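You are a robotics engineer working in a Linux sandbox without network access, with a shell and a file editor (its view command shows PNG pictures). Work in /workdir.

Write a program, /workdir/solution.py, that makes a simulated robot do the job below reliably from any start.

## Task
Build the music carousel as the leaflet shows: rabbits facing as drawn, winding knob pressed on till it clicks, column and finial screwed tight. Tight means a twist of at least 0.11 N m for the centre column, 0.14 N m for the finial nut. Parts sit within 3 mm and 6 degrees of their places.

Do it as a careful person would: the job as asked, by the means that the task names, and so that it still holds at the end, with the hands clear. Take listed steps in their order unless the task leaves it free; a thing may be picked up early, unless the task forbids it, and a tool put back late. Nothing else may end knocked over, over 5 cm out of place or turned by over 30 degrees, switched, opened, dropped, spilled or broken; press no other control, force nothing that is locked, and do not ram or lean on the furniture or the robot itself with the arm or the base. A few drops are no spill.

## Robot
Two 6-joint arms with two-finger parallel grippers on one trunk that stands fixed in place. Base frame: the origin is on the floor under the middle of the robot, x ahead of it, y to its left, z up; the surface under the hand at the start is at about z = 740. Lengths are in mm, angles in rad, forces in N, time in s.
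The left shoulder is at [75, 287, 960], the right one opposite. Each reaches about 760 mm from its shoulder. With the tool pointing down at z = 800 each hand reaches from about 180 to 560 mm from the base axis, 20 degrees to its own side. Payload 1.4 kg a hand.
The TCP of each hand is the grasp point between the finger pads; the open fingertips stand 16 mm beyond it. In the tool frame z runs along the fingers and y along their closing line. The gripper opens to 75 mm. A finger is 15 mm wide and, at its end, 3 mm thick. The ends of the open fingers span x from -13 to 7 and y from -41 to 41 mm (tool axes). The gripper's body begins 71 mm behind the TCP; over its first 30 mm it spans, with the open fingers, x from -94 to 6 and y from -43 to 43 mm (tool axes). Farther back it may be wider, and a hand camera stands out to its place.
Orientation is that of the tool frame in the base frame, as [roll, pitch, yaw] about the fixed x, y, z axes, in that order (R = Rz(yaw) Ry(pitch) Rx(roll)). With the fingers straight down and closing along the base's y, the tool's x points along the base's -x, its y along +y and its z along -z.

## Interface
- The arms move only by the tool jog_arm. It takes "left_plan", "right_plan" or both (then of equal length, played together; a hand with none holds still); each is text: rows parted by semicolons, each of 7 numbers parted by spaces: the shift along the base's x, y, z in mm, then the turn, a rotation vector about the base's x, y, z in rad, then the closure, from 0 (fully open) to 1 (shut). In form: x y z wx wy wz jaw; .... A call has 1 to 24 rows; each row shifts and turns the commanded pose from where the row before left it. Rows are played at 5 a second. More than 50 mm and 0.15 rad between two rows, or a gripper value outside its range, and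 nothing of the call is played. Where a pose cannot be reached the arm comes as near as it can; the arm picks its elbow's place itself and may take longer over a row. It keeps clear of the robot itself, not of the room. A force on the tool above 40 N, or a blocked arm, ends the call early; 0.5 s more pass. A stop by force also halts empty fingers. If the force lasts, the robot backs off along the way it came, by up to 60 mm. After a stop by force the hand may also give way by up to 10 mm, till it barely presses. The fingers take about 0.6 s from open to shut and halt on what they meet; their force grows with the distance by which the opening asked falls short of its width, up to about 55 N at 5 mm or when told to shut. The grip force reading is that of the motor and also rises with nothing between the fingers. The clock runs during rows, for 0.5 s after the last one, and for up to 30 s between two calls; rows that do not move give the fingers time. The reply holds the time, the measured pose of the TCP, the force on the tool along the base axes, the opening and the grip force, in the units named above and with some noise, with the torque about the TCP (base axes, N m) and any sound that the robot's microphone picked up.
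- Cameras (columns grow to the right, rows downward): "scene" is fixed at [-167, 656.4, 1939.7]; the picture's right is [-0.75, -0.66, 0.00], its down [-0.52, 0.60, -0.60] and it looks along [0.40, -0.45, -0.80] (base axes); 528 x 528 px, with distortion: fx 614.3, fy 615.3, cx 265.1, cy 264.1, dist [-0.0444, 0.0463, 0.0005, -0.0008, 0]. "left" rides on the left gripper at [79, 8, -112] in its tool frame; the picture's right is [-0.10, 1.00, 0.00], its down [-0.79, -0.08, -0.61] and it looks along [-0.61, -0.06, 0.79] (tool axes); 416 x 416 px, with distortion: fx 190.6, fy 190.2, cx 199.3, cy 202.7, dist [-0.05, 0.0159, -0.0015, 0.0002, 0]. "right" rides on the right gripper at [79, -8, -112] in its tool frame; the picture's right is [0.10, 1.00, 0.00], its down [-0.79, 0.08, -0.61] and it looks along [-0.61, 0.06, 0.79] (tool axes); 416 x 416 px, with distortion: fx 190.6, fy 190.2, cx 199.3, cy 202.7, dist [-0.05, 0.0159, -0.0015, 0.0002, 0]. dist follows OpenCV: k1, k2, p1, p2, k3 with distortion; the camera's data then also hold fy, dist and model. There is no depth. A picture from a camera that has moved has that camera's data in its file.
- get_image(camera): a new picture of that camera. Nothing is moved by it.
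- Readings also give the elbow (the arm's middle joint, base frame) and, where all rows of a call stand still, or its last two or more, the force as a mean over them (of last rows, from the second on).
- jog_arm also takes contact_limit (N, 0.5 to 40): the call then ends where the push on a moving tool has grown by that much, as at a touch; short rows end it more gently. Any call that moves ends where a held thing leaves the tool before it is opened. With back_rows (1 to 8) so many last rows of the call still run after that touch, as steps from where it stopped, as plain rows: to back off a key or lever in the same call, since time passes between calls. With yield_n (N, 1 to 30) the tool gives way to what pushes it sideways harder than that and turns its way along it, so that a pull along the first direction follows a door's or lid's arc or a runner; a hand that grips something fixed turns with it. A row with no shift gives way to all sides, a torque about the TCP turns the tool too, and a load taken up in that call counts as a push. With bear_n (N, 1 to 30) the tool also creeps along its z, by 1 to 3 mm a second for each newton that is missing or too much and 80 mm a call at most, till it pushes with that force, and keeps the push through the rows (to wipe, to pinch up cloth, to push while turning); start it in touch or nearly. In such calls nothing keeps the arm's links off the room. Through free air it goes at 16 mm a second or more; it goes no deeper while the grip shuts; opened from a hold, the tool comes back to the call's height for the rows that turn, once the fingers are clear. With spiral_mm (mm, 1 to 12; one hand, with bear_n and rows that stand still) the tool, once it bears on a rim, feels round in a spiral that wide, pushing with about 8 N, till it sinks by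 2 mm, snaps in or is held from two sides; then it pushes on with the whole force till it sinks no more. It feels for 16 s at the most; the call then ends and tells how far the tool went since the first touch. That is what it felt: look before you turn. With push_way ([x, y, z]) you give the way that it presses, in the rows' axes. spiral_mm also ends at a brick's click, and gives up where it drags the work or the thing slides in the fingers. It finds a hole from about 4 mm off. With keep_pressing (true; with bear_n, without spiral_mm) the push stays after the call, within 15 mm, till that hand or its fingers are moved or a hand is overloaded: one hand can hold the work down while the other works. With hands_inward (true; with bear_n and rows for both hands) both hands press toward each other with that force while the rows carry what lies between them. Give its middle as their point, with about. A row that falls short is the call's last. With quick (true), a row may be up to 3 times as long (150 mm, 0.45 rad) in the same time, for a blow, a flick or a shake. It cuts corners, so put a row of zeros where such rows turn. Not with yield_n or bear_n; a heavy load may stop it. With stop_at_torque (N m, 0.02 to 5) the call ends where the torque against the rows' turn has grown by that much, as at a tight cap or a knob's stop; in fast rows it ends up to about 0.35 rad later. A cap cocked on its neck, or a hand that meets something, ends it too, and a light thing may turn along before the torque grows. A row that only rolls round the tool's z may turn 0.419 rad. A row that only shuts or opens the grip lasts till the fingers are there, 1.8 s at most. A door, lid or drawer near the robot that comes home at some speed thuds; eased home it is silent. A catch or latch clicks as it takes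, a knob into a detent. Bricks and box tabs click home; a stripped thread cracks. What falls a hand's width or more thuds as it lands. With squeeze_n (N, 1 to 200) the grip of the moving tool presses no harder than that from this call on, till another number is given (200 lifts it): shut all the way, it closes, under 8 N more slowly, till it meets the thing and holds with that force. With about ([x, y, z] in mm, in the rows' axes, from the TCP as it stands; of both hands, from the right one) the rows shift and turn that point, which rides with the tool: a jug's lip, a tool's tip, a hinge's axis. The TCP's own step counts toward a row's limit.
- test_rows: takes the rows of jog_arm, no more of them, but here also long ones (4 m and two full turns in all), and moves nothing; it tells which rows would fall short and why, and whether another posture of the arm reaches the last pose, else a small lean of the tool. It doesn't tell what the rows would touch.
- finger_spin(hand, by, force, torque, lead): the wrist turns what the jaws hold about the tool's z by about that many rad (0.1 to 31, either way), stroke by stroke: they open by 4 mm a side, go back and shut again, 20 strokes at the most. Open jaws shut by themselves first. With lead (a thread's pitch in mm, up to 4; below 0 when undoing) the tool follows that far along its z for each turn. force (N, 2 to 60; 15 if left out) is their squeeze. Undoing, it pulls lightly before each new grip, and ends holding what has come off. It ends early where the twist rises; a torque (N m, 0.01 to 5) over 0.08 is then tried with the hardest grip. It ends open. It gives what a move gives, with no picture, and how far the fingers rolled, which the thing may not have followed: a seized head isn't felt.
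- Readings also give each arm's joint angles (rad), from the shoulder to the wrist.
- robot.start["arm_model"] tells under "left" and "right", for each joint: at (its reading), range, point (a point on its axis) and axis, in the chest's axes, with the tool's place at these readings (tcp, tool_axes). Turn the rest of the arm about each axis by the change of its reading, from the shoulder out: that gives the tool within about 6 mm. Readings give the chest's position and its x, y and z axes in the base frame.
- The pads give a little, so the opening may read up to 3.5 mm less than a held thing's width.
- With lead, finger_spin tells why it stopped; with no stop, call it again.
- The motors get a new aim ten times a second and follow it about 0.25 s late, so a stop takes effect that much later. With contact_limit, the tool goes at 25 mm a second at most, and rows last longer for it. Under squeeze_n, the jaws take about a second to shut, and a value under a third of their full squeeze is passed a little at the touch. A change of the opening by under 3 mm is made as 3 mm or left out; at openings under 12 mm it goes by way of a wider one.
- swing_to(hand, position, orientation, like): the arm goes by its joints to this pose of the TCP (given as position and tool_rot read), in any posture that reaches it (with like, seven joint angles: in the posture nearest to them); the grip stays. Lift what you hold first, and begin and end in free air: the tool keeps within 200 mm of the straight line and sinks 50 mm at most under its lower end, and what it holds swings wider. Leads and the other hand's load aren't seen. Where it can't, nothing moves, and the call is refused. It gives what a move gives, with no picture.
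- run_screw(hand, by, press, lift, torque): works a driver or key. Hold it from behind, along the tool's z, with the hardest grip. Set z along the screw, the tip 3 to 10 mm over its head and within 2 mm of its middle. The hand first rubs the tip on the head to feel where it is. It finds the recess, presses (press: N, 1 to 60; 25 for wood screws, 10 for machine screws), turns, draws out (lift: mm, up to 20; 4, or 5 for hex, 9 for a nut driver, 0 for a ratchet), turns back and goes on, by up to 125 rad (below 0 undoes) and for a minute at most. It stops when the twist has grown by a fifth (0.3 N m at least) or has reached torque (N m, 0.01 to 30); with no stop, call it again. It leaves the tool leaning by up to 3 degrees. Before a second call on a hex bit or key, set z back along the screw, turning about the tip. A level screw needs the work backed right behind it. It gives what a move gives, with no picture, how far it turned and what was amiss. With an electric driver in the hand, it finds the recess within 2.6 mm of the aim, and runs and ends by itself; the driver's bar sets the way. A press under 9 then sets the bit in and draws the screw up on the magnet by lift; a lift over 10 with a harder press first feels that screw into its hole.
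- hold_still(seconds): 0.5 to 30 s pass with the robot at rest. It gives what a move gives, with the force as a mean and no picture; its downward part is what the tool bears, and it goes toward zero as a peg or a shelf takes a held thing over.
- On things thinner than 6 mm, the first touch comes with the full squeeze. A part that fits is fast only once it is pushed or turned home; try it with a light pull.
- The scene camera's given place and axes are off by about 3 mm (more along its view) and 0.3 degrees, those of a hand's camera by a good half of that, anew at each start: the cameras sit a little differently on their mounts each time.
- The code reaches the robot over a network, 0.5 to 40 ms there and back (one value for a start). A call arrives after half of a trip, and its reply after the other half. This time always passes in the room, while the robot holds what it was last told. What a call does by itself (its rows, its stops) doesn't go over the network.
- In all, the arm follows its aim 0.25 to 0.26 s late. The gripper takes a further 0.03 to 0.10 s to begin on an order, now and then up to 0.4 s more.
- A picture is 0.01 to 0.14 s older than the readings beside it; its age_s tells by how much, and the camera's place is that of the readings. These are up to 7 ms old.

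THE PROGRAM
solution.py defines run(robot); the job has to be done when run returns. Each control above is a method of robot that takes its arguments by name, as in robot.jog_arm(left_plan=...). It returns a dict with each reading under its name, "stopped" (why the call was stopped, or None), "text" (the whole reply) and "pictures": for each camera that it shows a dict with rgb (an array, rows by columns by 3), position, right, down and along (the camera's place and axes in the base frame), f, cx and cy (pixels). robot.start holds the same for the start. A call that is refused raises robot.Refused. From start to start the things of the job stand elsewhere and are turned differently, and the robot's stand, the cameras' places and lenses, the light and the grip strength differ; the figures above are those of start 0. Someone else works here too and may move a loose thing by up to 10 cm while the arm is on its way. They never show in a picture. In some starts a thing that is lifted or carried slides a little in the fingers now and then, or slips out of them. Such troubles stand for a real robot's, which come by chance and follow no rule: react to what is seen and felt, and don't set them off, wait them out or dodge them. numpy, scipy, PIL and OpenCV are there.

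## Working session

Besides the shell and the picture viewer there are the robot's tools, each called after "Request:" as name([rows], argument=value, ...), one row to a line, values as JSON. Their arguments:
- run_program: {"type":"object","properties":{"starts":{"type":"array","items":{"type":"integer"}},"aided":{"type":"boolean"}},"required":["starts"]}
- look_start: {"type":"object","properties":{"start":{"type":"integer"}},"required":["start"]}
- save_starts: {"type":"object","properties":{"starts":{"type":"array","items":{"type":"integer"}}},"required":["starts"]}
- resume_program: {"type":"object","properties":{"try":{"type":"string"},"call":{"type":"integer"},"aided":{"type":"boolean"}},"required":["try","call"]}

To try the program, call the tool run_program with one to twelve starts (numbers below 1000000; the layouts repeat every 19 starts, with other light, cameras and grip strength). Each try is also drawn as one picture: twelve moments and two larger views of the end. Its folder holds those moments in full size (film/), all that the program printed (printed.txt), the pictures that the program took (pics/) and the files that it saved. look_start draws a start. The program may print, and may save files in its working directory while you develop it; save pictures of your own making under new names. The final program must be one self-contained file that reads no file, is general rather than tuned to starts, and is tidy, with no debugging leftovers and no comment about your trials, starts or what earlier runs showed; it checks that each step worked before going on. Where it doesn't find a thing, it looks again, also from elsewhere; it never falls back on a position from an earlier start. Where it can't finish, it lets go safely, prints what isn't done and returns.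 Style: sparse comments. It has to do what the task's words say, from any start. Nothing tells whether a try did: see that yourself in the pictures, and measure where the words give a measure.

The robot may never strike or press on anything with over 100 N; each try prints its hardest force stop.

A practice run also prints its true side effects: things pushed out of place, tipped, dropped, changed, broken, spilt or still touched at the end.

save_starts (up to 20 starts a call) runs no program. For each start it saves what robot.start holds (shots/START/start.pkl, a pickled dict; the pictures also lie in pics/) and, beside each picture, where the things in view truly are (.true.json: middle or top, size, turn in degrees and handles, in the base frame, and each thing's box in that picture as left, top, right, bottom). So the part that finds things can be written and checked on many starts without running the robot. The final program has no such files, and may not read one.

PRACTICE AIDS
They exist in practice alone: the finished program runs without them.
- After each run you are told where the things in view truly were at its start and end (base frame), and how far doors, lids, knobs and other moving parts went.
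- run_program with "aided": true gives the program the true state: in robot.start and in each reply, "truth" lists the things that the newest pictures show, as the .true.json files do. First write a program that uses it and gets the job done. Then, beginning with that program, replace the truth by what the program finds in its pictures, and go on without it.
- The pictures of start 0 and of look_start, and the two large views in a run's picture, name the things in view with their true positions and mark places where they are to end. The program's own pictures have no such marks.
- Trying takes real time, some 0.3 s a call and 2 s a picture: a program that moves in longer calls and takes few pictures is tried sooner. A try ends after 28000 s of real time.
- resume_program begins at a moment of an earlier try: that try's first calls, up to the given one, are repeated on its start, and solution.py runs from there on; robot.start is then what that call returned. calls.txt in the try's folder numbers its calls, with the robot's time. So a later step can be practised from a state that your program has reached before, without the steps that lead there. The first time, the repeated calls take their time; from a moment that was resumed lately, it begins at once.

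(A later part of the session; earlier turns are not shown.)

View /workdir/v/m2.png

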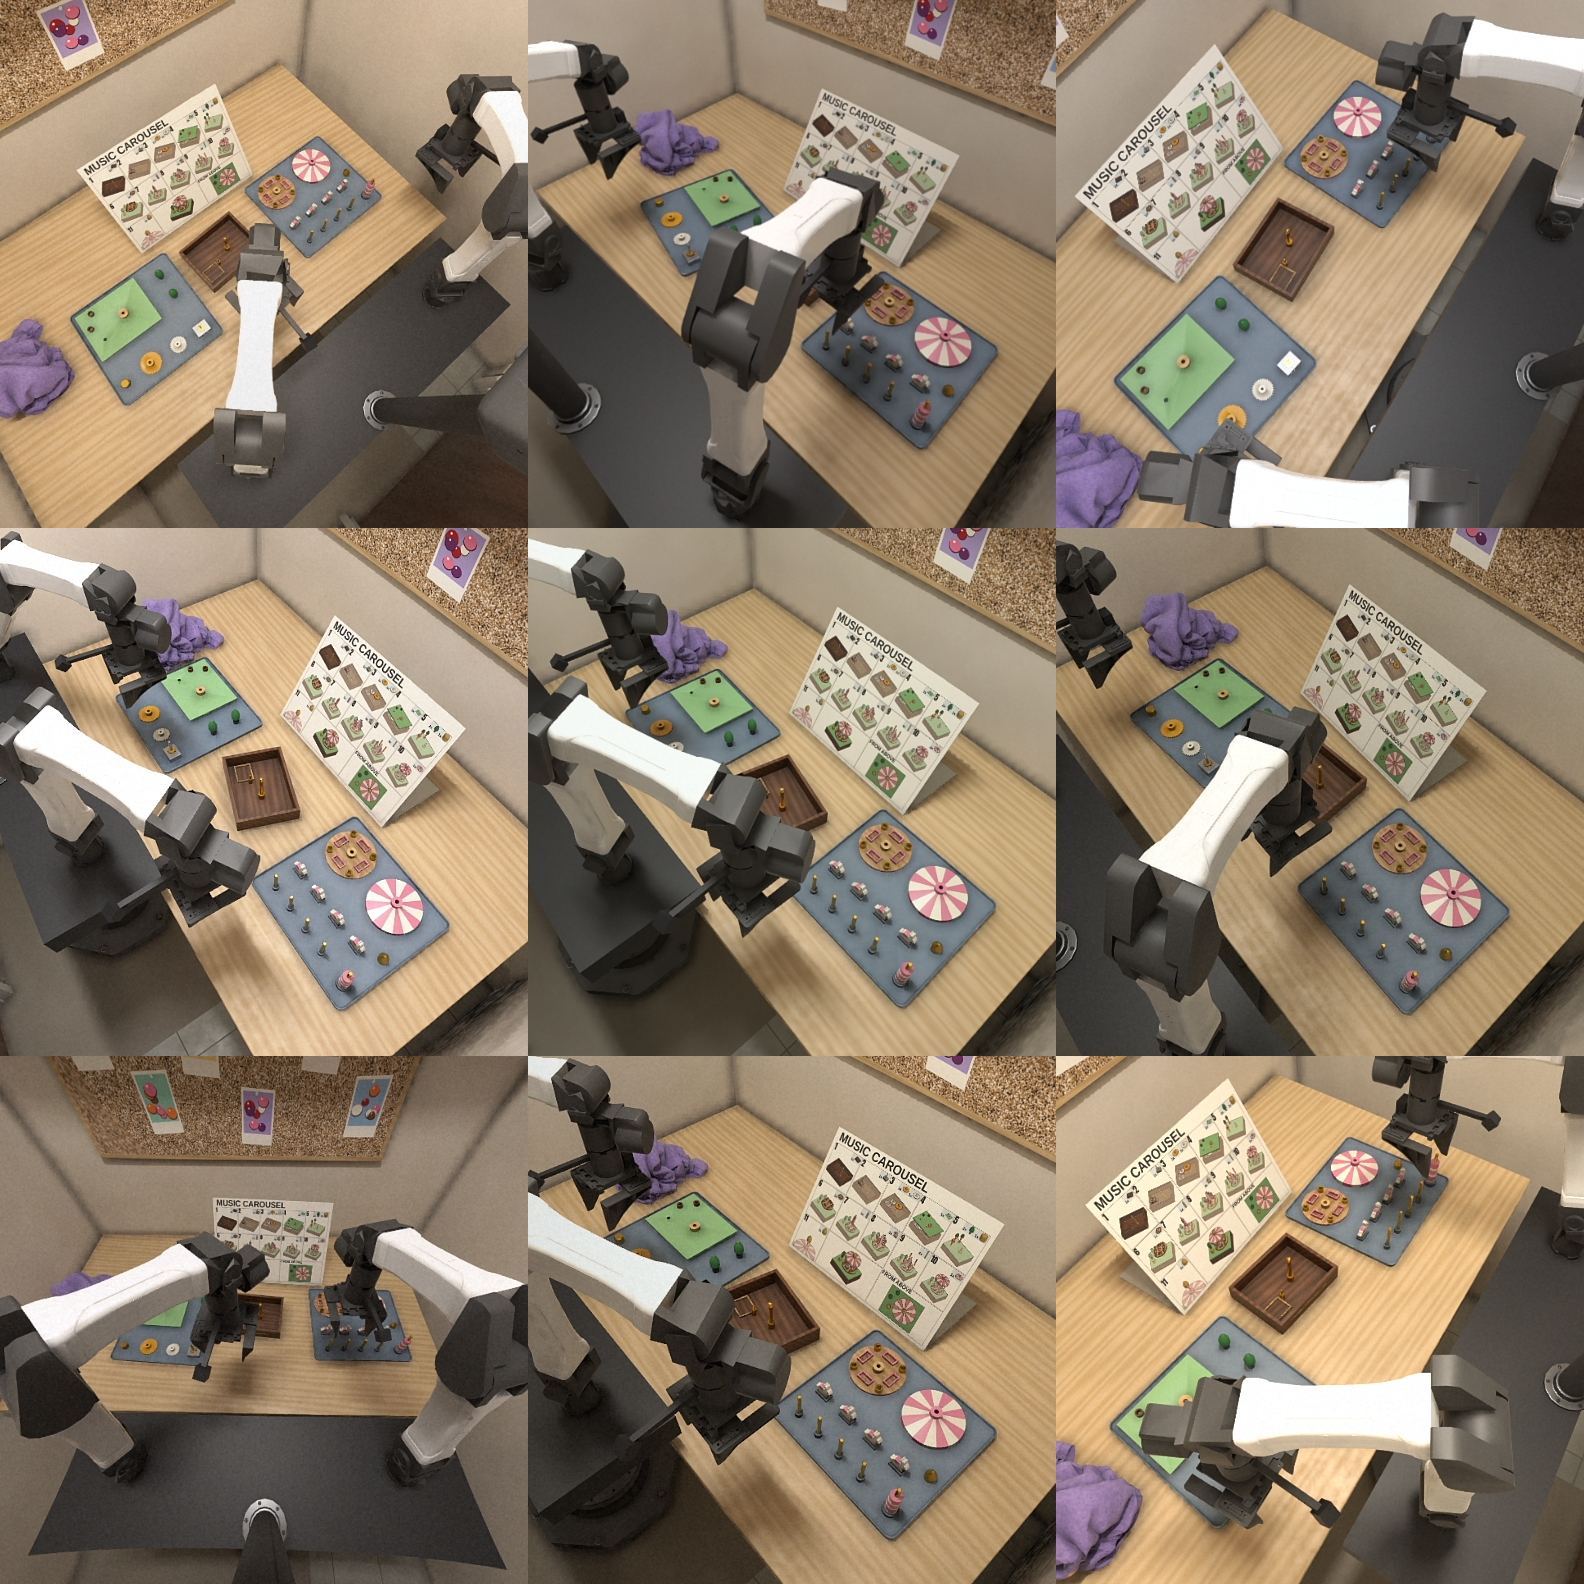

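```bash
cd /workdir; ls -R runs; cat > /tmp/c.py <<'E'
import json,glob
seen={}
for f in glob.glob('shots/*/pics/*.true.json'):
    for t in json.load(open(f))['things']:
        if t['name'] not in seen: seen[t['name']]=t; print(f,t)
E
python3 /tmp/c.py; python3 -c "
import cv2
a=cv2.imread('runs/002_start3/pics/000_scene.png');cv2.imwrite('v/a.png',cv2.resize(a,None,fx=2,fy=2))"; which gcc g++ cc; pip list 2>/dev/null
```

```text
runs:
002_start3

runs/002_start3:
pics

runs/002_start3/pics:
000_left.json
000_left.png
000_right.json
000_right.png
000_scene.json
000_scene.png
shots/3/pics/000_scene.true.json {'name': 'music box case', 'centre': [525.0, 40.0, 785.0], 'size': [190.0, 150.0, 90.0], 'yaw': -94.0, 'tilt': 0, 'foot_top_z': [740.0, 830.0], 'box': [240, 201, 328, 285]}
shots/3/pics/000_scene.true.json {'name': 'clockwork movement', 'centre': [381.0, 210.0, 773.0], 'size': [42.0, 34.0, 57.0], 'yaw': -83.0, 'tilt': 0, 'foot_top_z': [745.0, 802.0], 'box': [194, 249, 214, 267]}
shots/3/pics/000_scene.true.json {'name': 'small gear', 'centre': [377.0, 285.0, 752.0], 'size': [41.0, 41.0, 15.0], 'yaw': -83.0, 'tilt': 0, 'foot_top_z': [745.0, 760.0], 'box': [173, 239, 190, 254]}
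shots/3/pics/000_scene.true.json {'name': 'large gear', 'centre': [372.0, 370.0, 752.0], 'size': [54.0, 54.0, 15.0], 'yaw': -83.0, 'tilt': 0, 'foot_top_z': [745.0, 760.0], 'box': [144, 224, 165, 244]}
shots/3/pics/000_scene.true.json {'name': 'carousel deck', 'centre': [525.0, 394.0, 756.0], 'size': [190.0, 150.0, 22.0], 'yaw': -83.0, 'tilt': 0, 'foot_top_z': [745.0, 767.0], 'box': [136, 151, 218, 220]}
shots/3/pics/000_scene.true.json {'name': 'carousel turntable', 'centre': [590.0, -230.0, 754.0], 'size': [112.0, 112.0, 18.0], 'yaw': -90.0, 'tilt': 0, 'foot_top_z': [745.0, 763.0], 'box': [360, 251, 402, 293]}
shots/3/pics/000_scene.true.json {'name': 'little tree', 'centre': [505.0, 230.0, 769.0], 'size': [23.0, 23.0, 49.0], 'yaw': -83.0, 'tilt': 0, 'foot_top_z': [745.0, 794.0], 'box': [216, 211, 225, 220]}
shots/3/pics/000_scene.true.json {'name': 'wooden rabbit', 'centre': [470.0, -200.0, 768.0], 'size': [37.0, 10.0, 46.0], 'yaw': -90.0, 'tilt': 0, 'foot_top_z': [745.0, 791.0]}
shots/3/pics/000_scene.true.json {'name': 'brass pole', 'centre': [405.0, -200.0, 779.0], 'size': [8.0, 8.0, 68.0], 'yaw': -90.0, 'tilt': 0, 'foot_top_z': [745.0, 813.0]}
shots/3/pics/000_scene.true.json {'name': 'striped canopy', 'centre': [590.0, -375.0, 762.0], 'size': [119.0, 119.0, 35.0], 'yaw': -90.0, 'tilt': 0, 'foot_top_z': [745.0, 780.0], 'box': [406, 276, 451, 320]}which: no gcc in (/usr/local/sbin:/usr/local/bin:/usr/sbin:/usr/bin:/sbin:/bin)
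which: no g++ in (/usr/local/sbin:/usr/local/bin:/usr/sbin:/usr/bin:/sbin:/bin)
which: no cc in (/usr/local/sbin:/usr/local/bin:/usr/sbin:/usr/bin:/sbin:/bin)
```

View /workdir/v/a.png

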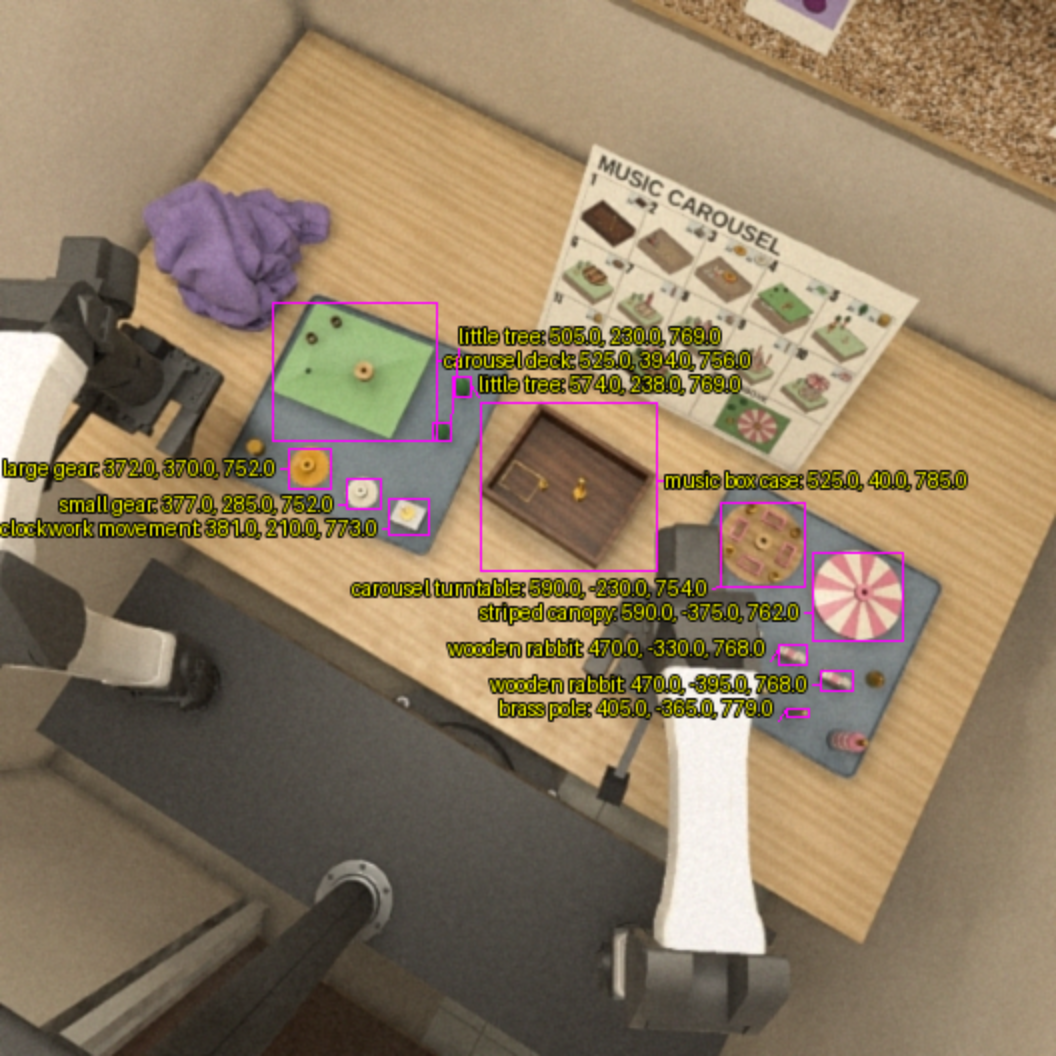

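```bash
mkdir -p /workdir/dev; cd /workdir; cat > dev/base0.py <<'E'
import time, pickle, os, sys
import numpy as np, cv2
from scipy.spatial.transform import Rotation as Rot
np.set_printoptions(precision=2, suppress=True, linewidth=200)
def rv(v): return Rot.from_rotvec(v).as_matrix()
def lg(R): return Rot.from_matrix(R).as_rotvec()
DOWN=np.diag([-1.,1,-1])
def tool(yaw,tilt): return rv([0,0,np.radians(yaw)])@rv([0,-np.radians(tilt),0])@DOWN
class A:
    def __init__(s,robot,h):
        s.r=robot; s.h=h; s.last=robot.start; s.p,s.R=s.pose(); s.jaw=0.
    def pose(s):
        return np.array(s.last[s.h+'_position']), Rot.from_euler('xyz',s.last[s.h+'_tool_rot']).as_matrix()
    def go(s,p,R=None,jaw=None,step=40,hold=2,**kw):
        R=s.R if R is None else R
        if jaw is not None: s.jaw=jaw
        d=np.array(p)-s.p; w=lg(R@s.R.T)
        n=int(max(1,np.ceil(np.linalg.norm(d)/step),np.ceil(np.linalg.norm(w)/0.14)))
        rows=[list(d/n)+list(w/n)+[s.jaw]]*n+[[0]*6+[s.jaw]]*hold
        t=time.time()
        s.last=s.r.jog_arm(**{s.h+'_plan':';'.join(' '.join('%.4f'%x for x in r) for r in rows)},**kw)
        s.p=np.array(p,float); s.R=R
        pm,Rm=s.pose()
        print(s.h,'go',s.p,'err',pm-s.p,np.degrees(lg(Rm@R.T)),'F',s.last[s.h+'_contact_force'],'q',s.last[s.h+'_joint angles'],s.last['stopped'],list(s.last.get('pictures',{})),'%.1fs'%(time.time()-t))
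        return s.last
LOG=[]
def snap(robot,cam,last=None):
    t=time.time(); r=robot.get_image(camera=cam); print('img',cam,'%.1fs'%(time.time()-t)); LOG.append(r); return r
E
cat dev/base0.py > solution.py; cat >> solution.py <<'E'
def run(robot):
    print(os.getcwd(), os.listdir('.'), sys.version, [m for m in dir(robot) if m[0]!='_'])
    L=A(robot,'left'); R=A(robot,'right')
    r=R.go([300,-200,1000],tool(20,0)); print(r['text']); print(r.keys())
    r=snap(robot,'right'); print(r.keys(), r['text'])
    r=robot.test_rows(right_plan='225 240 -200 0 0 0 0'); print(r)
    R.go([500,-60,980],tool(15,35)); snap(robot,'right')
    R.go([600,-30,940],tool(10,45)); snap(robot,'right'); snap(robot,'scene')
    R.go([450,-250,900],tool(0,0)); snap(robot,'right')
    L.go([400,300,900],tool(0,0)); snap(robot,'left'); snap(robot,'scene')
    pickle.dump(LOG,open('log.pkl','wb'))
E
```

```text
(no output)
```

Request:
run_program(starts=[3], aided=true)

```text
start 3: the program ran to its end; ended at 10 s after 13 calls; force stops 0; side effects: none; picture: runs/003_start3/film.png
truly, at the start (base frame, mm): music box case middle [525.0, 40.0, 785.0], turned -94.0 degrees; clockwork movement middle [381.0, 210.0, 773.0], turned -83.0 degrees; small gear middle [377.0, 285.0, 752.0], turned -83.0 degrees; large gear middle [372.0, 370.0, 752.0], turned -83.0 degrees; carousel deck middle [525.0, 394.0, 756.0], turned -83.0 degrees; carousel turntable middle [590.0, -230.0, 754.0], turned -90.0 degrees; little tree middle [505.0, 230.0, 769.0], turned -83.0 degrees; little tree middle [574.0, 238.0, 769.0], turned -83.0 degrees; wooden rabbit middle [470.0, -200.0, 768.0], turned -90.0 degrees; brass pole middle [405.0, -200.0, 779.0], turned -90.0 degrees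; brass pole middle [405.0, -255.0, 779.0], turned -90.0 degrees; wooden rabbit middle [470.0, -330.0, 768.0], turned -90.0 degrees; brass pole middle [405.0, -310.0, 779.0], turned -90.0 degrees; wooden rabbit middle [470.0, -395.0, 768.0], turned -90.0 degrees; brass pole middle [405.0, -365.0, 779.0], turned -90.0 degrees; striped canopy middle [590.0, -375.0, 762.0], turned -90.0 degrees
truly, at the end (base frame, mm): music box case middle [525.0, 40.0, 785.0], turned -94.0 degrees; clockwork movement middle [381.0, 210.0, 773.0], turned -83.0 degrees; small gear middle [377.0, 285.0, 752.0], turned -83.0 degrees; large gear middle [372.0, 370.0, 752.0], turned -83.0 degrees; carousel deck middle [525.0, 394.0, 756.0], turned -83.0 degrees; carousel turntable middle [590.0, -230.0, 754.0], turned -90.0 degrees; little tree middle [505.0, 230.0, 769.0], turned -83.0 degrees; little tree middle [574.0, 238.0, 769.0], turned -83.0 degrees; wooden rabbit middle [470.0, -200.0, 768.0], turned -90.0 degrees; brass pole middle [405.0, -200.0, 779.0], turned -90.0 degrees; wooden rabbit middle [470.0, -265.0, 768.0], turned -90.0 degrees; brass pole middle [405.0, -255.0, 779.0], turned -90.0 degrees; wooden rabbit middle [470.0, -330.0, 768.0], turned -90.0 degrees; brass pole middle [405.0, -310.0, 779.0], turned -90.0 degrees; wooden rabbit middle [470.0, -395.0, 768.0], turned -90.0 degrees; brass pole middle [405.0, -365.0, 779.0], turned -90.0 degrees
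.0], 'size': [54.0, 54.0, 15.0], 'yaw': -83.0, 'tilt': 0, 'foot_top_z': [745.0, 760.0]}, {'name': 'carousel deck', 'centre': [525.0, 394.0, 756.0], 'size': [190.0, 150.0, 22.0], 'yaw': -83.0, 'tilt': 0, 'foot_top_z': [745.0, 767.0]}, {'name': 'carousel turntable', 'centre': [590.0, -230.0, 754.0], 'size': [112.0, 112.0, 18.0], 'yaw': -90.0, 'tilt': 0, 'foot_top_z': [745.0, 763.0]}, {'name': 'little tree', 'centre': [505.0, 230.0, 769.0], 'size': [23.0, 23.0, 49.0], 'yaw': -83.0, 'tilt': 0, 'foot_top_z': [745.0, 794.0]}, {'name': 'little tree', 'centre': [574.0, 238.0, 769.0], 'size': [23.0, 23.0, 49.0], 'yaw': -83.0, 'tilt': 0, 'foot_top_z': [745.0, 794.0]}, {'name': 'wooden rabbit', 'centre': [470.0, -200.0, 768.0], 'size': [37.0, 10.0, 46.0], 'yaw': -90.0, 'tilt': 0, 'foot_top_z': [745.0, 791.0]}, {'name': 'brass pole', 'centre': [405.0, -200.0, 779.0], 'size': [8.0, 8.0, 68.0], 'yaw': -90.0, 'tilt': 0, 'foot_top_z': [745.0, 813.0]}, {'name': 'wooden rabbit', 'centre': [470.0, -265.0, 768.0], 'size': [37.0, 10.0, 46.0], 'yaw': -90.0, 'tilt': 0, 'foot_top_z': [745.0, 791.0]}, {'name': 'brass pole', 'centre': [405.0, -255.0, 779.0], 'size': [8.0, 8.0, 68.0], 'yaw': -90.0, 'tilt': 0, 'foot_top_z': [745.0, 813.0]}, {'name': 'wooden rabbit', 'centre': [470.0, -330.0, 768.0], 'size': [37.0, 10.0, 46.0], 'yaw': -90.0, 'tilt': 0, 'foot_top_z': [745.0, 791.0]}, {'name': 'brass pole', 'centre': [405.0, -310.0, 779.0], 'size': [8.0, 8.0, 68.0], 'yaw': -90.0, 'tilt': 0, 'foot_top_z': [745.0, 813.0]}, {'name': 'wooden rabbit', 'centre': [470.0, -395.0, 768.0], 'size': [37.0, 10.0, 46.0], 'yaw': -90.0, 'tilt': 0, 'foot_top_z': [745.0, 791.0]}, {'name': 'brass pole', 'centre': [405.0, -365.0, 779.0], 'size': [8.0, 8.0, 68.0], 'yaw': -90.0, 'tilt': 0, 'foot_top_z': [745.0, 813.0]}], 'pictures':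 {}}
right go [500. -60. 980.] err [-1.5 -2.1 -1. ] [-0.08  0.21  0.09] F [-0.6, -1.0, -0.4] q [0.527, 0.51, 0.0, 1.255, 0.787, 1.721, 0.218] None [] 1.9s
img right 0.8s
right go [600. -30. 940.] err [-3.  -2.1  1.9] [0.13 0.1  0.55] F [-2.7, -1.3, -0.1] q [0.508, 0.829, 0.0, 0.955, 0.6, 1.794, 0.236] None [] 1.2s
img right 0.9s
img scene 0.8s
right go [ 450. -250.  900.] err [1.  3.6 2.6] [-0.21 -0.4  -0.26] F [0.7, -0.6, 0.2] q [0.124, 0.677, 0.0, 1.223, 1.234, 1.576, 0.129] None [] 1.9s
img right 0.7s
left go [400. 300. 900.] err [-3.3  1.  -1.9] [ 0.09  0.17 -0.09] F [-2.1, -0.9, -1.4] q [-0.002, 0.457, 0.0, 1.588, 1.1, 1.573, -0.002] None [] 1.7s
img left 0.7s
img scene 0.8s
```

```bash
cd /workdir; ls -R runs/003_start3; cut -c1-900 runs/003_start3/printed.txt | head -40; cat runs/003_start3/calls.txt | cut -c1-200
```

```text
runs/003_start3:
calls.txt
film
film.png
log.pkl
pics
printed.txt
solution.py

runs/003_start3/film:
00_0s.png
01_0s.png
02_6s.png
03_6s.png
04_6s.png
05_6s.png
06_6s.png
07_10s.png
08_10s.png
09_10s.png
10_10s.png
11_10s.png

runs/003_start3/pics:
000_left.json
000_left.png
000_right.json
000_right.png
000_scene.json
000_scene.png
002_right.json
002_right.png
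005_right.json
005_right.png
008_right.json
008_right.png
009_scene.json
009_scene.png
011_right.json
011_right.png
013_left.json
013_left.png
014_scene.json
014_scene.png
/workdir/runs/003_start3 ['.link', 'solution.py', 'printed.txt', 'pics'] 3.13.15 (main, Aug  5 2026, 12:25:43) [GCC 15.3.0] ['Refused', 'start']
right go [ 300. -200. 1000.] err [ 0.3 -0.7  1.7] [-0.07  0.28 -0.08] F [1.3, 0.1, 0.4] q [0.386, 0.127, 0.0, 1.604, 1.414, 1.571, 0.037] None [] 1.3s
time_s: 1.6
left_position: [281.8, 432.4, 1003.4]
left_tool_rot: [3.129, 0.002, -3.137]
left_contact_force: [0.5, 0.3, -0.2]
left_mean force: [-0.1, 0.0, -0.14]
left_moment: [0.03, 0.02, -0.01]
left_opening: 74.9
left_grasp_force: 0.0
left_joint angles: [-0.456, 0.091, 0.0, 1.637, 1.405, 1.581, -0.452]
left_elbow: [98.8, 319.0, 1222.9]
right_position: [300.3, -200.7, 1001.7]
right_tool_rot: [3.141, -0.005, -2.794]
right_contact_force: [1.3, 0.1, 0.4]
right_mean force: [2.18, 1.2, 1.11]
right_moment: [-0.02, 0.02, -0.05]
right_opening: 74.9
right_grasp_force: 0.0
right_joint angles: [0.386, 0.127, 0.0, 1.604, 1.414, 1.571, 0.037]
right_elbow: [109.8, -279.9, 1222.0]
right joints allow a turn about the tool's z of: [2.094, -2.094]
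chest position: [-0.2, -0.2, 960.0]
chest axes: [[1.0, 0.0, 0.0], [0.0, 1.0, 0.0], [0.0, 0.0, 1.0]]
dict_keys(['stopped', 'text', 'time_s', 'left_position', 'left_tool_rot', 'left_contact_force', 'left_mean force', 'left_moment', 'left_opening', 'left_grasp_force', 'left_joint angles', 'left_elbow', 'right_position', 'right_tool_rot', 'right_contact_force', 'right_mean force', 'right_moment', 'right_opening', 'right_grasp_force', 'right_joint angles', 'right_elbow', "right joints allow a turn about the tool's z of", 'chest position', 'chest axes', 'truth', 'pictures'])
img right 0.6s
dict_keys(['stopped', 'text', 'taken', 'truth', 'pictures']) taken
{'stopped': None, 'text': 'right hand would fall short: row 1 (row 1: joint 4 at its end (1 is at the shoulder); short by 121.0 mm and 0.0 rad; no clear posture reaches the last pose from here; it does with the tool turned by [0.175, -0.489, 0.0] rad about the base axes)', 'right hand would fall short': 'row 1 (row 1: joint 4 at its end (1 is at the shoulder); short by 121.0 mm and 0.0 rad; no clear posture reaches the last pose from here; it does with the tool turned by [0.175, -0.489, 0.0] rad about the base axes)', 'truth': [{'name': 'music box case', 'centre': [525.0, 40.0, 785.0], 'size': [190.0, 150.0, 90.0], 'yaw': -94.0, 'tilt': 0, 'foot_top_z': [740.0, 830.0]}, {'name': 'clockwork movement', 'centre': [381.0, 210.0, 773.0], 'size': [42.0, 34.0, 57.0], 'yaw': -83.0, 'tilt': 0, 'foot_top_z': [745.0, 802.0]}, {'name': 'small gear', 'centre': [377.0, 285.0, 752.0], 'size': [41.0, 41
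right go [500. -60. 980.] err [-1.5 -2.1 -1. ] [-0.08  0.21  0.09] F [-0.6, -1.0, -0.4] q [0.527, 0.51, 0.0, 1.255, 0.787, 1.721, 0.218] None [] 1.9s
img right 0.8s
right go [600. -30. 940.] err [-3.  -2.1  1.9] [0.13 0.1  0.55] F [-2.7, -1.3, -0.1] q [0.508, 0.829, 0.0, 0.955, 0.6, 1.794, 0.236] None [] 1.2s
img right 0.9s
img scene 0.8s
right go [ 450. -250.  900.] err [1.  3.6 2.6] [-0.21 -0.4  -0.26] F [0.7, -0.6, 0.2] q [0.124, 0.677, 0.0, 1.223, 1.234, 1.576, 0.129] None [] 1.9s
img right 0.7s
left go [400. 300. 900.] err [-3.3  1.  -1.9] [ 0.09  0.17 -0.09] F [-2.1, -0.9, -1.4] q [-0.002, 0.457, 0.0, 1.588, 1.1, 1.573, -0.002] None [] 1.7s
img left 0.7s
img scene 0.8s
1 1.6 s jog_arm
2 1.6 s get_image
3 1.6 s test_rows
4 4.0 s jog_arm
5 4.0 s get_image
6 5.5 s jog_arm
7 5.6 s get_image
8 5.6 s get_image
9 8.0 s jog_arm
10 8.0 s get_image
11 10.1 s jog_arm
12 10.2 s get_image
13 10.2 s get_image
```

```bash
cd /workdir; cat > dev/mont.py <<'E'
import sys,cv2,numpy as np
# mont.py out scale cols files...
out,sc,cols=sys.argv[1],float(sys.argv[2]),int(sys.argv[3])
ims=[]
for f in sys.argv[4:]:
    a=cv2.imread(f)
    if 'scene' not in f and 'film' not in f: a=a[::-1,::-1]
    n=int(416*sc)
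    a=cv2.resize(a,(n,n),interpolation=cv2.INTER_CUBIC)
    cv2.putText(a,f.split('/')[-1][:-4],(4,14),0,0.45,(0,255,255),1)
    ims.append(a)
while len(ims)%cols: ims.append(ims[0]*0)
cv2.imwrite(out,np.vstack([np.hstack(ims[i:i+cols]) for i in range(0,len(ims),cols)]))
E
p=runs/003_start3/pics; python3 dev/mont.py v/a.png 2 2 $p/005_right.png $p/008_right.png $p/011_right.png $p/013_left.png
```

```text
(no output)
```

View /workdir/v/a.png

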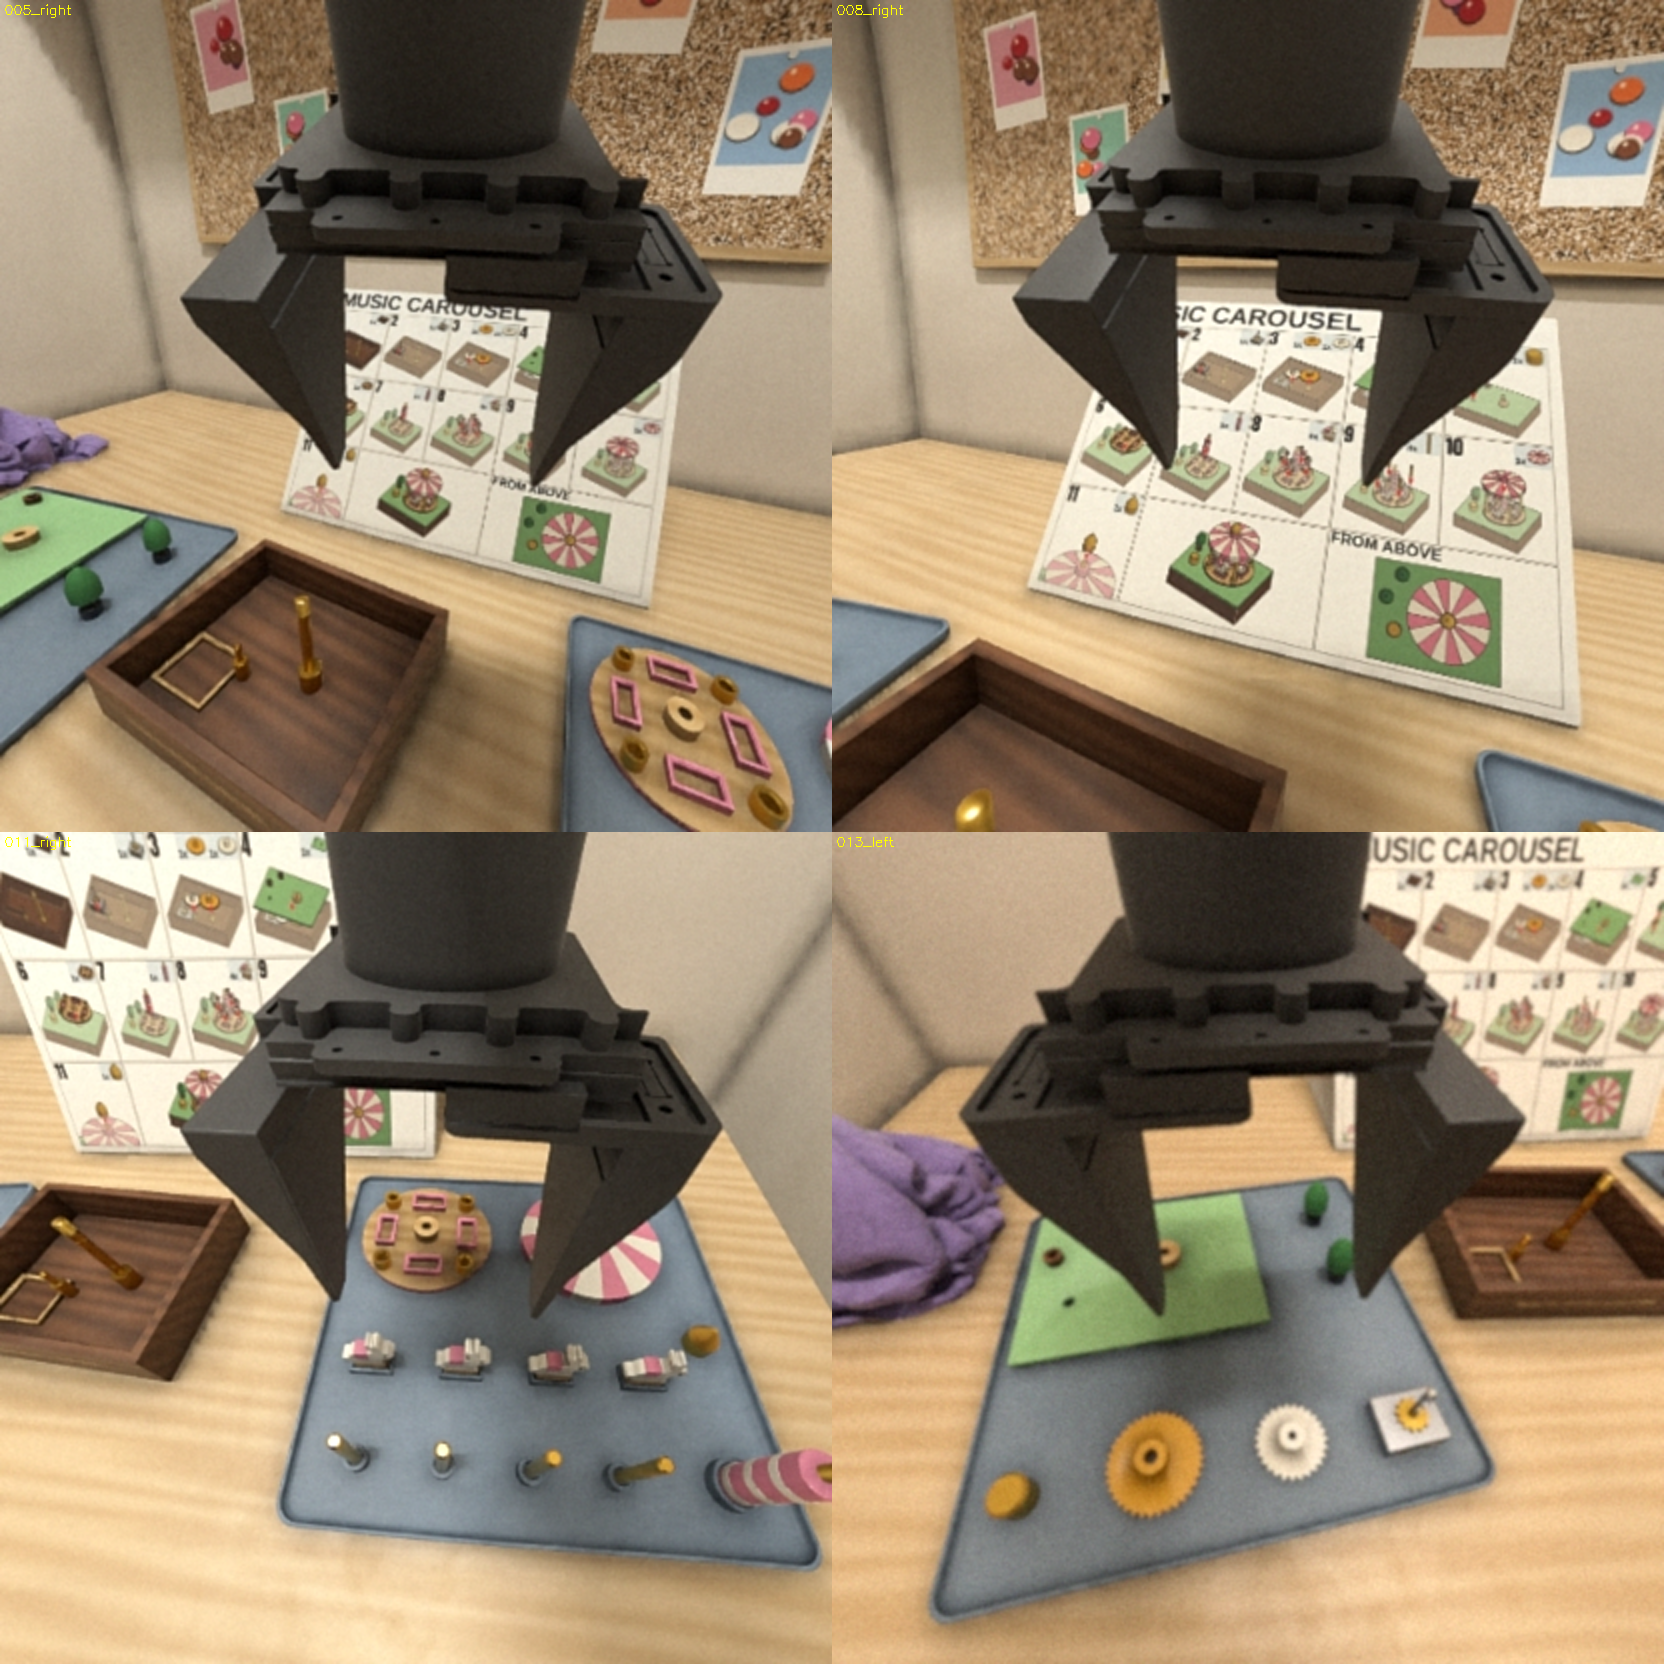

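```bash
cd /workdir; cat > dev/cam0.py <<'E'
import numpy as np, cv2, json, pickle
from scipy.spatial.transform import Rotation as Rot
np.set_printoptions(precision=2, suppress=True, linewidth=200)
def rv(v): return Rot.from_rotvec(v).as_matrix()
def lg(R): return Rot.from_matrix(R).as_rotvec()
def load(f):
    d=json.load(open(f[:-4]+'.json')); d['rgb']=cv2.imread(f)[:,:,::-1].copy(); return d
def KD(d): return np.array([[d['f'],0,d['cx']],[0,d['fy'],d['cy']],[0,0,1]]),np.array(d['dist'],float)
def RP(d):
    R=np.array([d['right'],d['down'],d['along']],float).T; u,_,v=np.linalg.svd(R); return u@v,np.array(d['position'],float)
def ray(d,uv):
    K,D=KD(d); n=cv2.undistortPoints(np.array(uv,float).reshape(-1,1,2),K,D).reshape(-1,2)
    return np.c_[n,np.ones(len(n))]@RP(d)[0].T
def hit(d,uv,z):
    r=ray(d,uv); p=RP(d)[1]; return p+r*((z-p[2])/r[:,2])[:,None]
E
cat > /tmp/d.py <<'E'
import sys; sys.path.insert(0,'dev')
from cam0 import *
d=load('runs/003_start3/pics/014_scene.png')
cv2.imwrite('v/a.png',cv2.resize(d['rgb'][:,:,::-1],None,fx=2,fy=2,interpolation=cv2.INTER_CUBIC))
s=pickle.load(open('shots/3/start.pkl','rb'))
m=s['arm_model']['right']
def fk(m,q):
    T=np.eye(4)
    for i in range(7):
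        if i==2: continue
        R=rv(np.array(m['axis'][i])*(q[i]-m['at'][i])); p=np.array(m['point'][i]); A=np.eye(4);A[:3,:3]=R;A[:3,3]=p-R@p; T=T@A
    B=np.eye(4);B[:3,:3]=np.array(m['tool_axes']).T;B[:3,3]=m['tcp']; return T@B
for q,p in (([0.527, 0.51, 0.0, 1.255, 0.787, 1.721, 0.218],[498.5,-62.1,979]),([0.508, 0.829, 0.0, 0.955, 0.6, 1.794, 0.236],[597,-32.1,941.9]),([0.124, 0.677, 0.0, 1.223, 1.234, 1.576, 0.129],[451,-246.4,902.6])):
    print(fk(m,q)[:3,3]+[-.2,-.2,960]-p)
print(fk(m,[0,0,0,np.pi/2,0,np.pi/2,0]))
print(fk(m,[0,0,0,0,0,np.pi/2,0]))
print(m['range'])
for k in range(19):
    s=pickle.load(open(f'shots/{k}/start.pkl','rb')); print(k,s['chest position'],s['chest axes'][0],s['arm_model']['right']['point'][0],s['arm_model']['left']['point'][0],[ (round(s['pictures'][c]['f']),s['pictures'][c]['rgb'].shape[0]) for c in ('left','right','scene')], s['left_position'],s['right_position'],s['pictures']['scene']['position'])
E
python3 /tmp/d.py
```

```text
[-0.   -0.74 -0.24]
[-0.27  0.18  0.65]
[ 0.03 -0.21  0.08]
[[   0.     -0.      1.    565.33]
 [  -0.      1.      0.   -300.  ]
 [  -1.     -0.      0.    280.04]
 [   0.      0.      0.      1.  ]]
[[   1.      0.     -0.     63.99]
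 [  -0.      1.      0.   -300.03]
 [   0.     -0.      1.    749.36]
 [   0.      0.      0.      1.  ]]
[[-2.58309, 3.01942], [-1.53589, 2.05949], [0.0, 0.0], [0.03491, 3.05433], [-1.53589, 1.53589], [0.03491, 3.10669], [-2.05949, 2.05949]]
0 [-0.1, 0.0, 960.0] [1.0, 0.0, 0.0] [60.0, -300.0, -40.9] [60.0, 300.0, -40.9] [(191, 416), (191, 416), (614, 528)] [262.5, 78.6, 1010.8] [237.0, -490.0, 999.4] [-167.   656.4 1939.7]
1 [0.1, -0.1, 960.0] [1.0, 0.0, 0.0] [60.0, -300.0, -40.9] [60.0, 300.0, -40.9] [(191, 416), (191, 416), (482, 528)] [306.1, 131.1, 967.2] [305.5, -132.3, 988.5] [ 181.4 -437.8 1705.8]
2 [-0.1, -0.1, 959.9] [1.0, 0.0, 0.0] [60.0, -300.0, -40.9] [60.0, 300.0, -40.9] [(191, 416), (191, 416), (482, 528)] [318.6, 101.9, 967.2] [348.8, -183.4, 966.8] [ 171.8 -562.7 1660.4]
3 [-0.2, -0.2, 960.0] [1.0, 0.0004, 0.0] [60.0, -300.0, -40.9] [60.0, 300.0, -40.9] [(191, 416), (191, 416), (414, 528)] [281.7, 432.4, 1003.3] [298.0, -149.6, 1011.7] [ 241.4  -74.6 1865.7]
4 [-0.2, 0.1, 959.9] [1.0, 0.0, 0.0] [60.0, -300.0, -40.9] [60.0, 300.0, -40.9] [(191, 416), (191, 416), (664, 528)] [264.4, 66.2, 1005.9] [320.1, -230.0, 1008.6] [-108.3 -521.7 1983.9]
5 [-0.1, -0.1, 960.2] [1.0, 0.0, 0.0] [60.0, -300.0, -40.9] [60.0, 300.0, -40.9] [(191, 416), (191, 416), (453, 528)] [320.4, 91.5, 967.8] [360.6, -215.9, 967.0] [ 246.2 -557.7 1674.5]
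6 [-0.1, -0.1, 960.1] [1.0, 0.0004, 0.0] [60.0, -300.0, -40.9] [60.0, 300.0, -40.9] [(191, 416), (191, 416), (231, 528)] [314.6, 110.3, 967.2] [235.6, -489.9, 966.5] [  29.9    0.5 1500.7]
7 [-0.1, 0.2, 959.7] [1.0, 0.0, 0.0] [60.0, -300.0, -40.9] [60.0, 300.0, -40.9] [(191, 416), (191, 416), (462, 528)] [282.4, 430.5, 965.8] [236.8, -491.4, 966.3] [ 220.5  589.7 1688.4]
8 [-0.2, -0.0, 960.2] [1.0, 0.0004, 0.0] [60.0, -300.0, -40.9] [60.0, 300.0, -40.9] [(191, 416), (191, 416), (476, 528)] [267.5, -40.6, 966.5] [159.1, -541.2, 966.9] [ 102.7 -802.6 1701.7]
9 [-0.1, 0.2, 960.1] [1.0, 0.0, 0.0] [60.0, -300.0, -40.9] [60.0, 300.0, -40.9] [(191, 416), (191, 416), (395, 528)] [262.6, 73.4, 1004.2] [238.6, -488.7, 996.9] [ 141.1  201.1 1828.2]
10 [0.1, 0.0, 959.9] [1.0, 0.0, 0.0] [60.0, -300.0, -40.9] [60.0, 300.0, -40.9] [(191, 416), (191, 416), (445, 528)] [286.3, 426.6, 964.5] [329.6, -216.4, 967.3] [  -4.7 -485.6 1595.1]
11 [0.2, 0.1, 960.0] [1.0, 0.0, 0.0] [60.0, -300.0, -40.9] [60.0, 300.0, -40.9] [(191, 416), (191, 416), (498, 528)] [285.5, 427.6, 967.4] [319.9, -232.2, 1001.1] [ 226.1  329.6 1812. ]
12 [0.1, 0.2, 960.2] [1.0, 0.0, 0.0] [60.0, -300.0, -40.9] [60.0, 300.0, -40.9] [(191, 416), (191, 416), (466, 528)] [270.1, -48.8, 967.8] [159.1, -546.9, 966.9] [ 138.3 -833.3 1708.8]
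13 [0.2, 0.2, 959.9] [1.0, 0.0, 0.0] [60.0, -300.0, -40.9] [60.0, 300.0, -40.9] [(191, 416), (191, 416), (482, 528)] [272.3, -2.6, 968.3] [158.7, -546.2, 966.9] [  46.8 -828.4 1674.3]
14 [-0.0, -0.1, 960.0] [1.0, 0.0004, 0.0] [60.0, -300.0, -40.9] [60.0, 300.0, -40.9] [(191, 416), (191, 416), (492, 528)] [281.5, 433.1, 965.9] [298.9, -149.2, 1005.2] [ 155.1 -467.4 1698.1]
15 [0.1, 0.2, 960.1] [1.0, 0.0, 0.0] [60.0, -300.0, -40.9] [60.0, 300.0, -40.9] [(191, 416), (191, 416), (250, 528)] [258.8, 91.5, 998.1] [339.2, -202.8, 967.2] [  24.7    1.2 1493.9]
16 [0.1, -0.0, 959.9] [1.0, 0.0, 0.0] [60.0, -300.0, -40.9] [60.0, 300.0, -40.9] [(191, 416), (191, 416), (518, 528)] [271.7, -31.7, 968.2] [158.7, -538.7, 966.7] [  49.2 -851.9 1640.4]
17 [0.0, -0.0, 959.7] [1.0, 0.0, 0.0] [60.0, -300.0, -40.9] [60.0, 300.0, -40.9] [(191, 416), (191, 416), (504, 528)] [278.1, 436.4, 962.8] [366.5, -261.0, 967.1] [ 146.6  512.7 1697.6]
18 [-0.0, -0.1, 960.0] [1.0, 0.0, 0.0] [60.0, -300.0, -40.9] [60.0, 300.0, -40.9] [(191, 416), (191, 416), (512, 528)] [282.4, 432.1, 988.4] [340.3, -198.6, 967.1] [ 129.1  653.6 1574.6]
```

View /workdir/v/a.png

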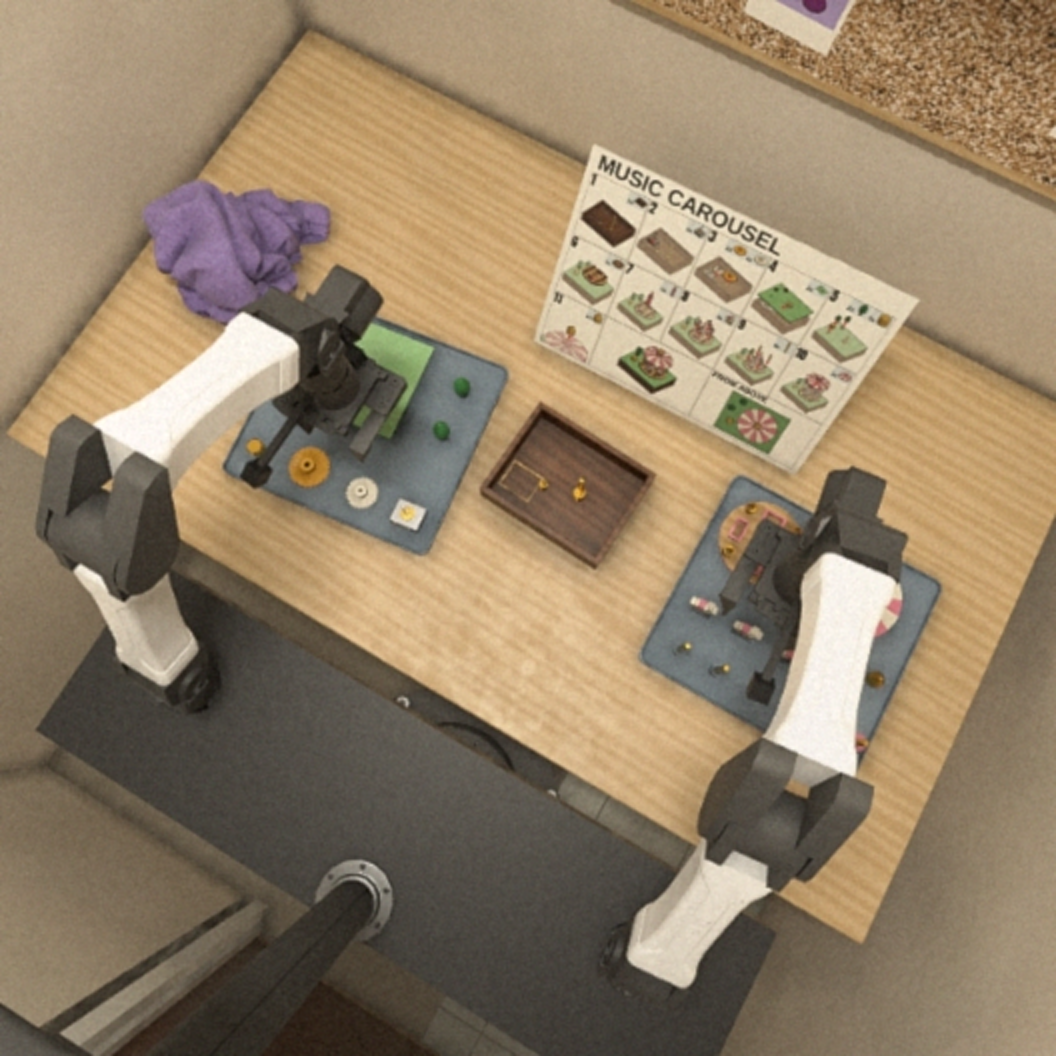

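```bash
cd /workdir; cat > /tmp/d.py <<'E'
import sys; sys.path.insert(0,'dev')
from cam0 import *
d=load('runs/003_start3/pics/014_scene.png')
b=hit(d,np.array([[535,342],[797,472]])/2-.25,740); print(b,np.linalg.norm(b[0]-b[1]))
for z in (960,980,1000,1020):
    t=hit(d,np.array([[594,145],[918,299]])/2-.25,z); print(t,np.linalg.norm(t[0]-t[1]),np.linalg.norm(t[0]-b[0]))
print('table',hit(d,np.array([[8,432],[865,941],[310,31]])/2,740))
print('matL',hit(d,np.array([[222,465],[425,556],[510,368]])/2,745))
print('matR',hit(d,np.array([[638,660],[735,474],[943,582]])/2,745))
print('knob',hit(d,np.array([[255,447],[876,679]])/2,757))
s=pickle.load(open('shots/3/start.pkl','rb'))
for h in ('left','right'):
    m=s['arm_model'][h]
    T=np.eye(4); q=[0,0,0,0,0,np.pi/2,0]
    for i in range(7):
        if i==2: continue
        p=np.array(m['point'][i]); print(h,i,T[:3,:3]@p+T[:3,3],T[:3,:3]@m['axis'][i])
        R=rv(np.array(m['axis'][i])*(q[i]-m['at'][i]));A=np.eye(4);A[:3,:3]=R;A[:3,3]=p-R@p; T=T@A
    print(T[:3,:3]@m['tcp']+T[:3,3],T[:3,:3]@np.array(m['tool_axes']).T)
E
python3 /tmp/d.py
```

```text
[[ 698.57  182.45  740.  ]
 [ 713.74 -238.19  740.  ]] 420.9133338399793
[[ 878.03  201.53  960.  ]
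 [ 890.22 -238.43  960.  ]] 440.1308785098829 284.55264379459146
[[ 863.98  195.43  980.  ]
 [ 875.89 -234.82  980.  ]] 430.41174682146766 291.7644048102417
[[ 849.92  189.33 1000.  ]
 [ 861.56 -231.2  1000.  ]] 420.6926151330525 300.91920240900913
[[ 835.86  183.24 1020.  ]
 [ 847.24 -227.58 1020.  ]] 410.9734834446373 311.8459595426731
table [[ 199.41  770.19  740.  ]
 [ 203.3  -587.37  740.  ]
 [ 987.39  768.34  740.  ]]
matL [[313.11 470.69 745.  ]
 [346.01 153.06 745.  ]
 [642.89 191.34 745.  ]]
matR [[ 368.38 -168.26  745.  ]
 [ 664.46 -163.52  745.  ]
 [ 671.81 -483.22  745.  ]]
knob [[ 357.37  439.37  757.  ]
 [ 503.04 -454.09  757.  ]]
left 0 [ 60.  300.  -40.9] [ 0.  0. -1.]
left 1 [ 80.04 299.97  -0.  ] [0. 1. 0.]
left 3 [ 80.04 299.97 263.98] [0. 1. 0.]
left 4 [ 20.08 299.97 508.9 ] [ 0.  1. -0.]
left 5 [-19.46 300.   582.91] [-1.  0.  0.]
left 6 [ 20.09 299.97 618.21] [-0.  0. -1.]
[ 64.12 300.01 749.2 ] [[ 1.  0.  0.]
 [-0.  1. -0.]
 [-0.  0.  1.]]
right 0 [  60.  -300.   -40.9] [0. 0. 1.]
right 1 [  80.04 -299.98    0.  ] [-0.  1.  0.]
right 3 [  80.01 -299.96  264.04] [-0.  1. -0.]
right 4 [  20.04 -299.99  509.02] [-0.  1. -0.]
right 5 [ -19.48 -299.95  583.  ] [1. 0. 0.]
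right 6 [  20.   -300.02  618.32] [-0.  0.  1.]
[  63.99 -300.03  749.36] [[ 1.  0. -0.]
 [-0.  1.  0.]
 [ 0. -0.  1.]]
```

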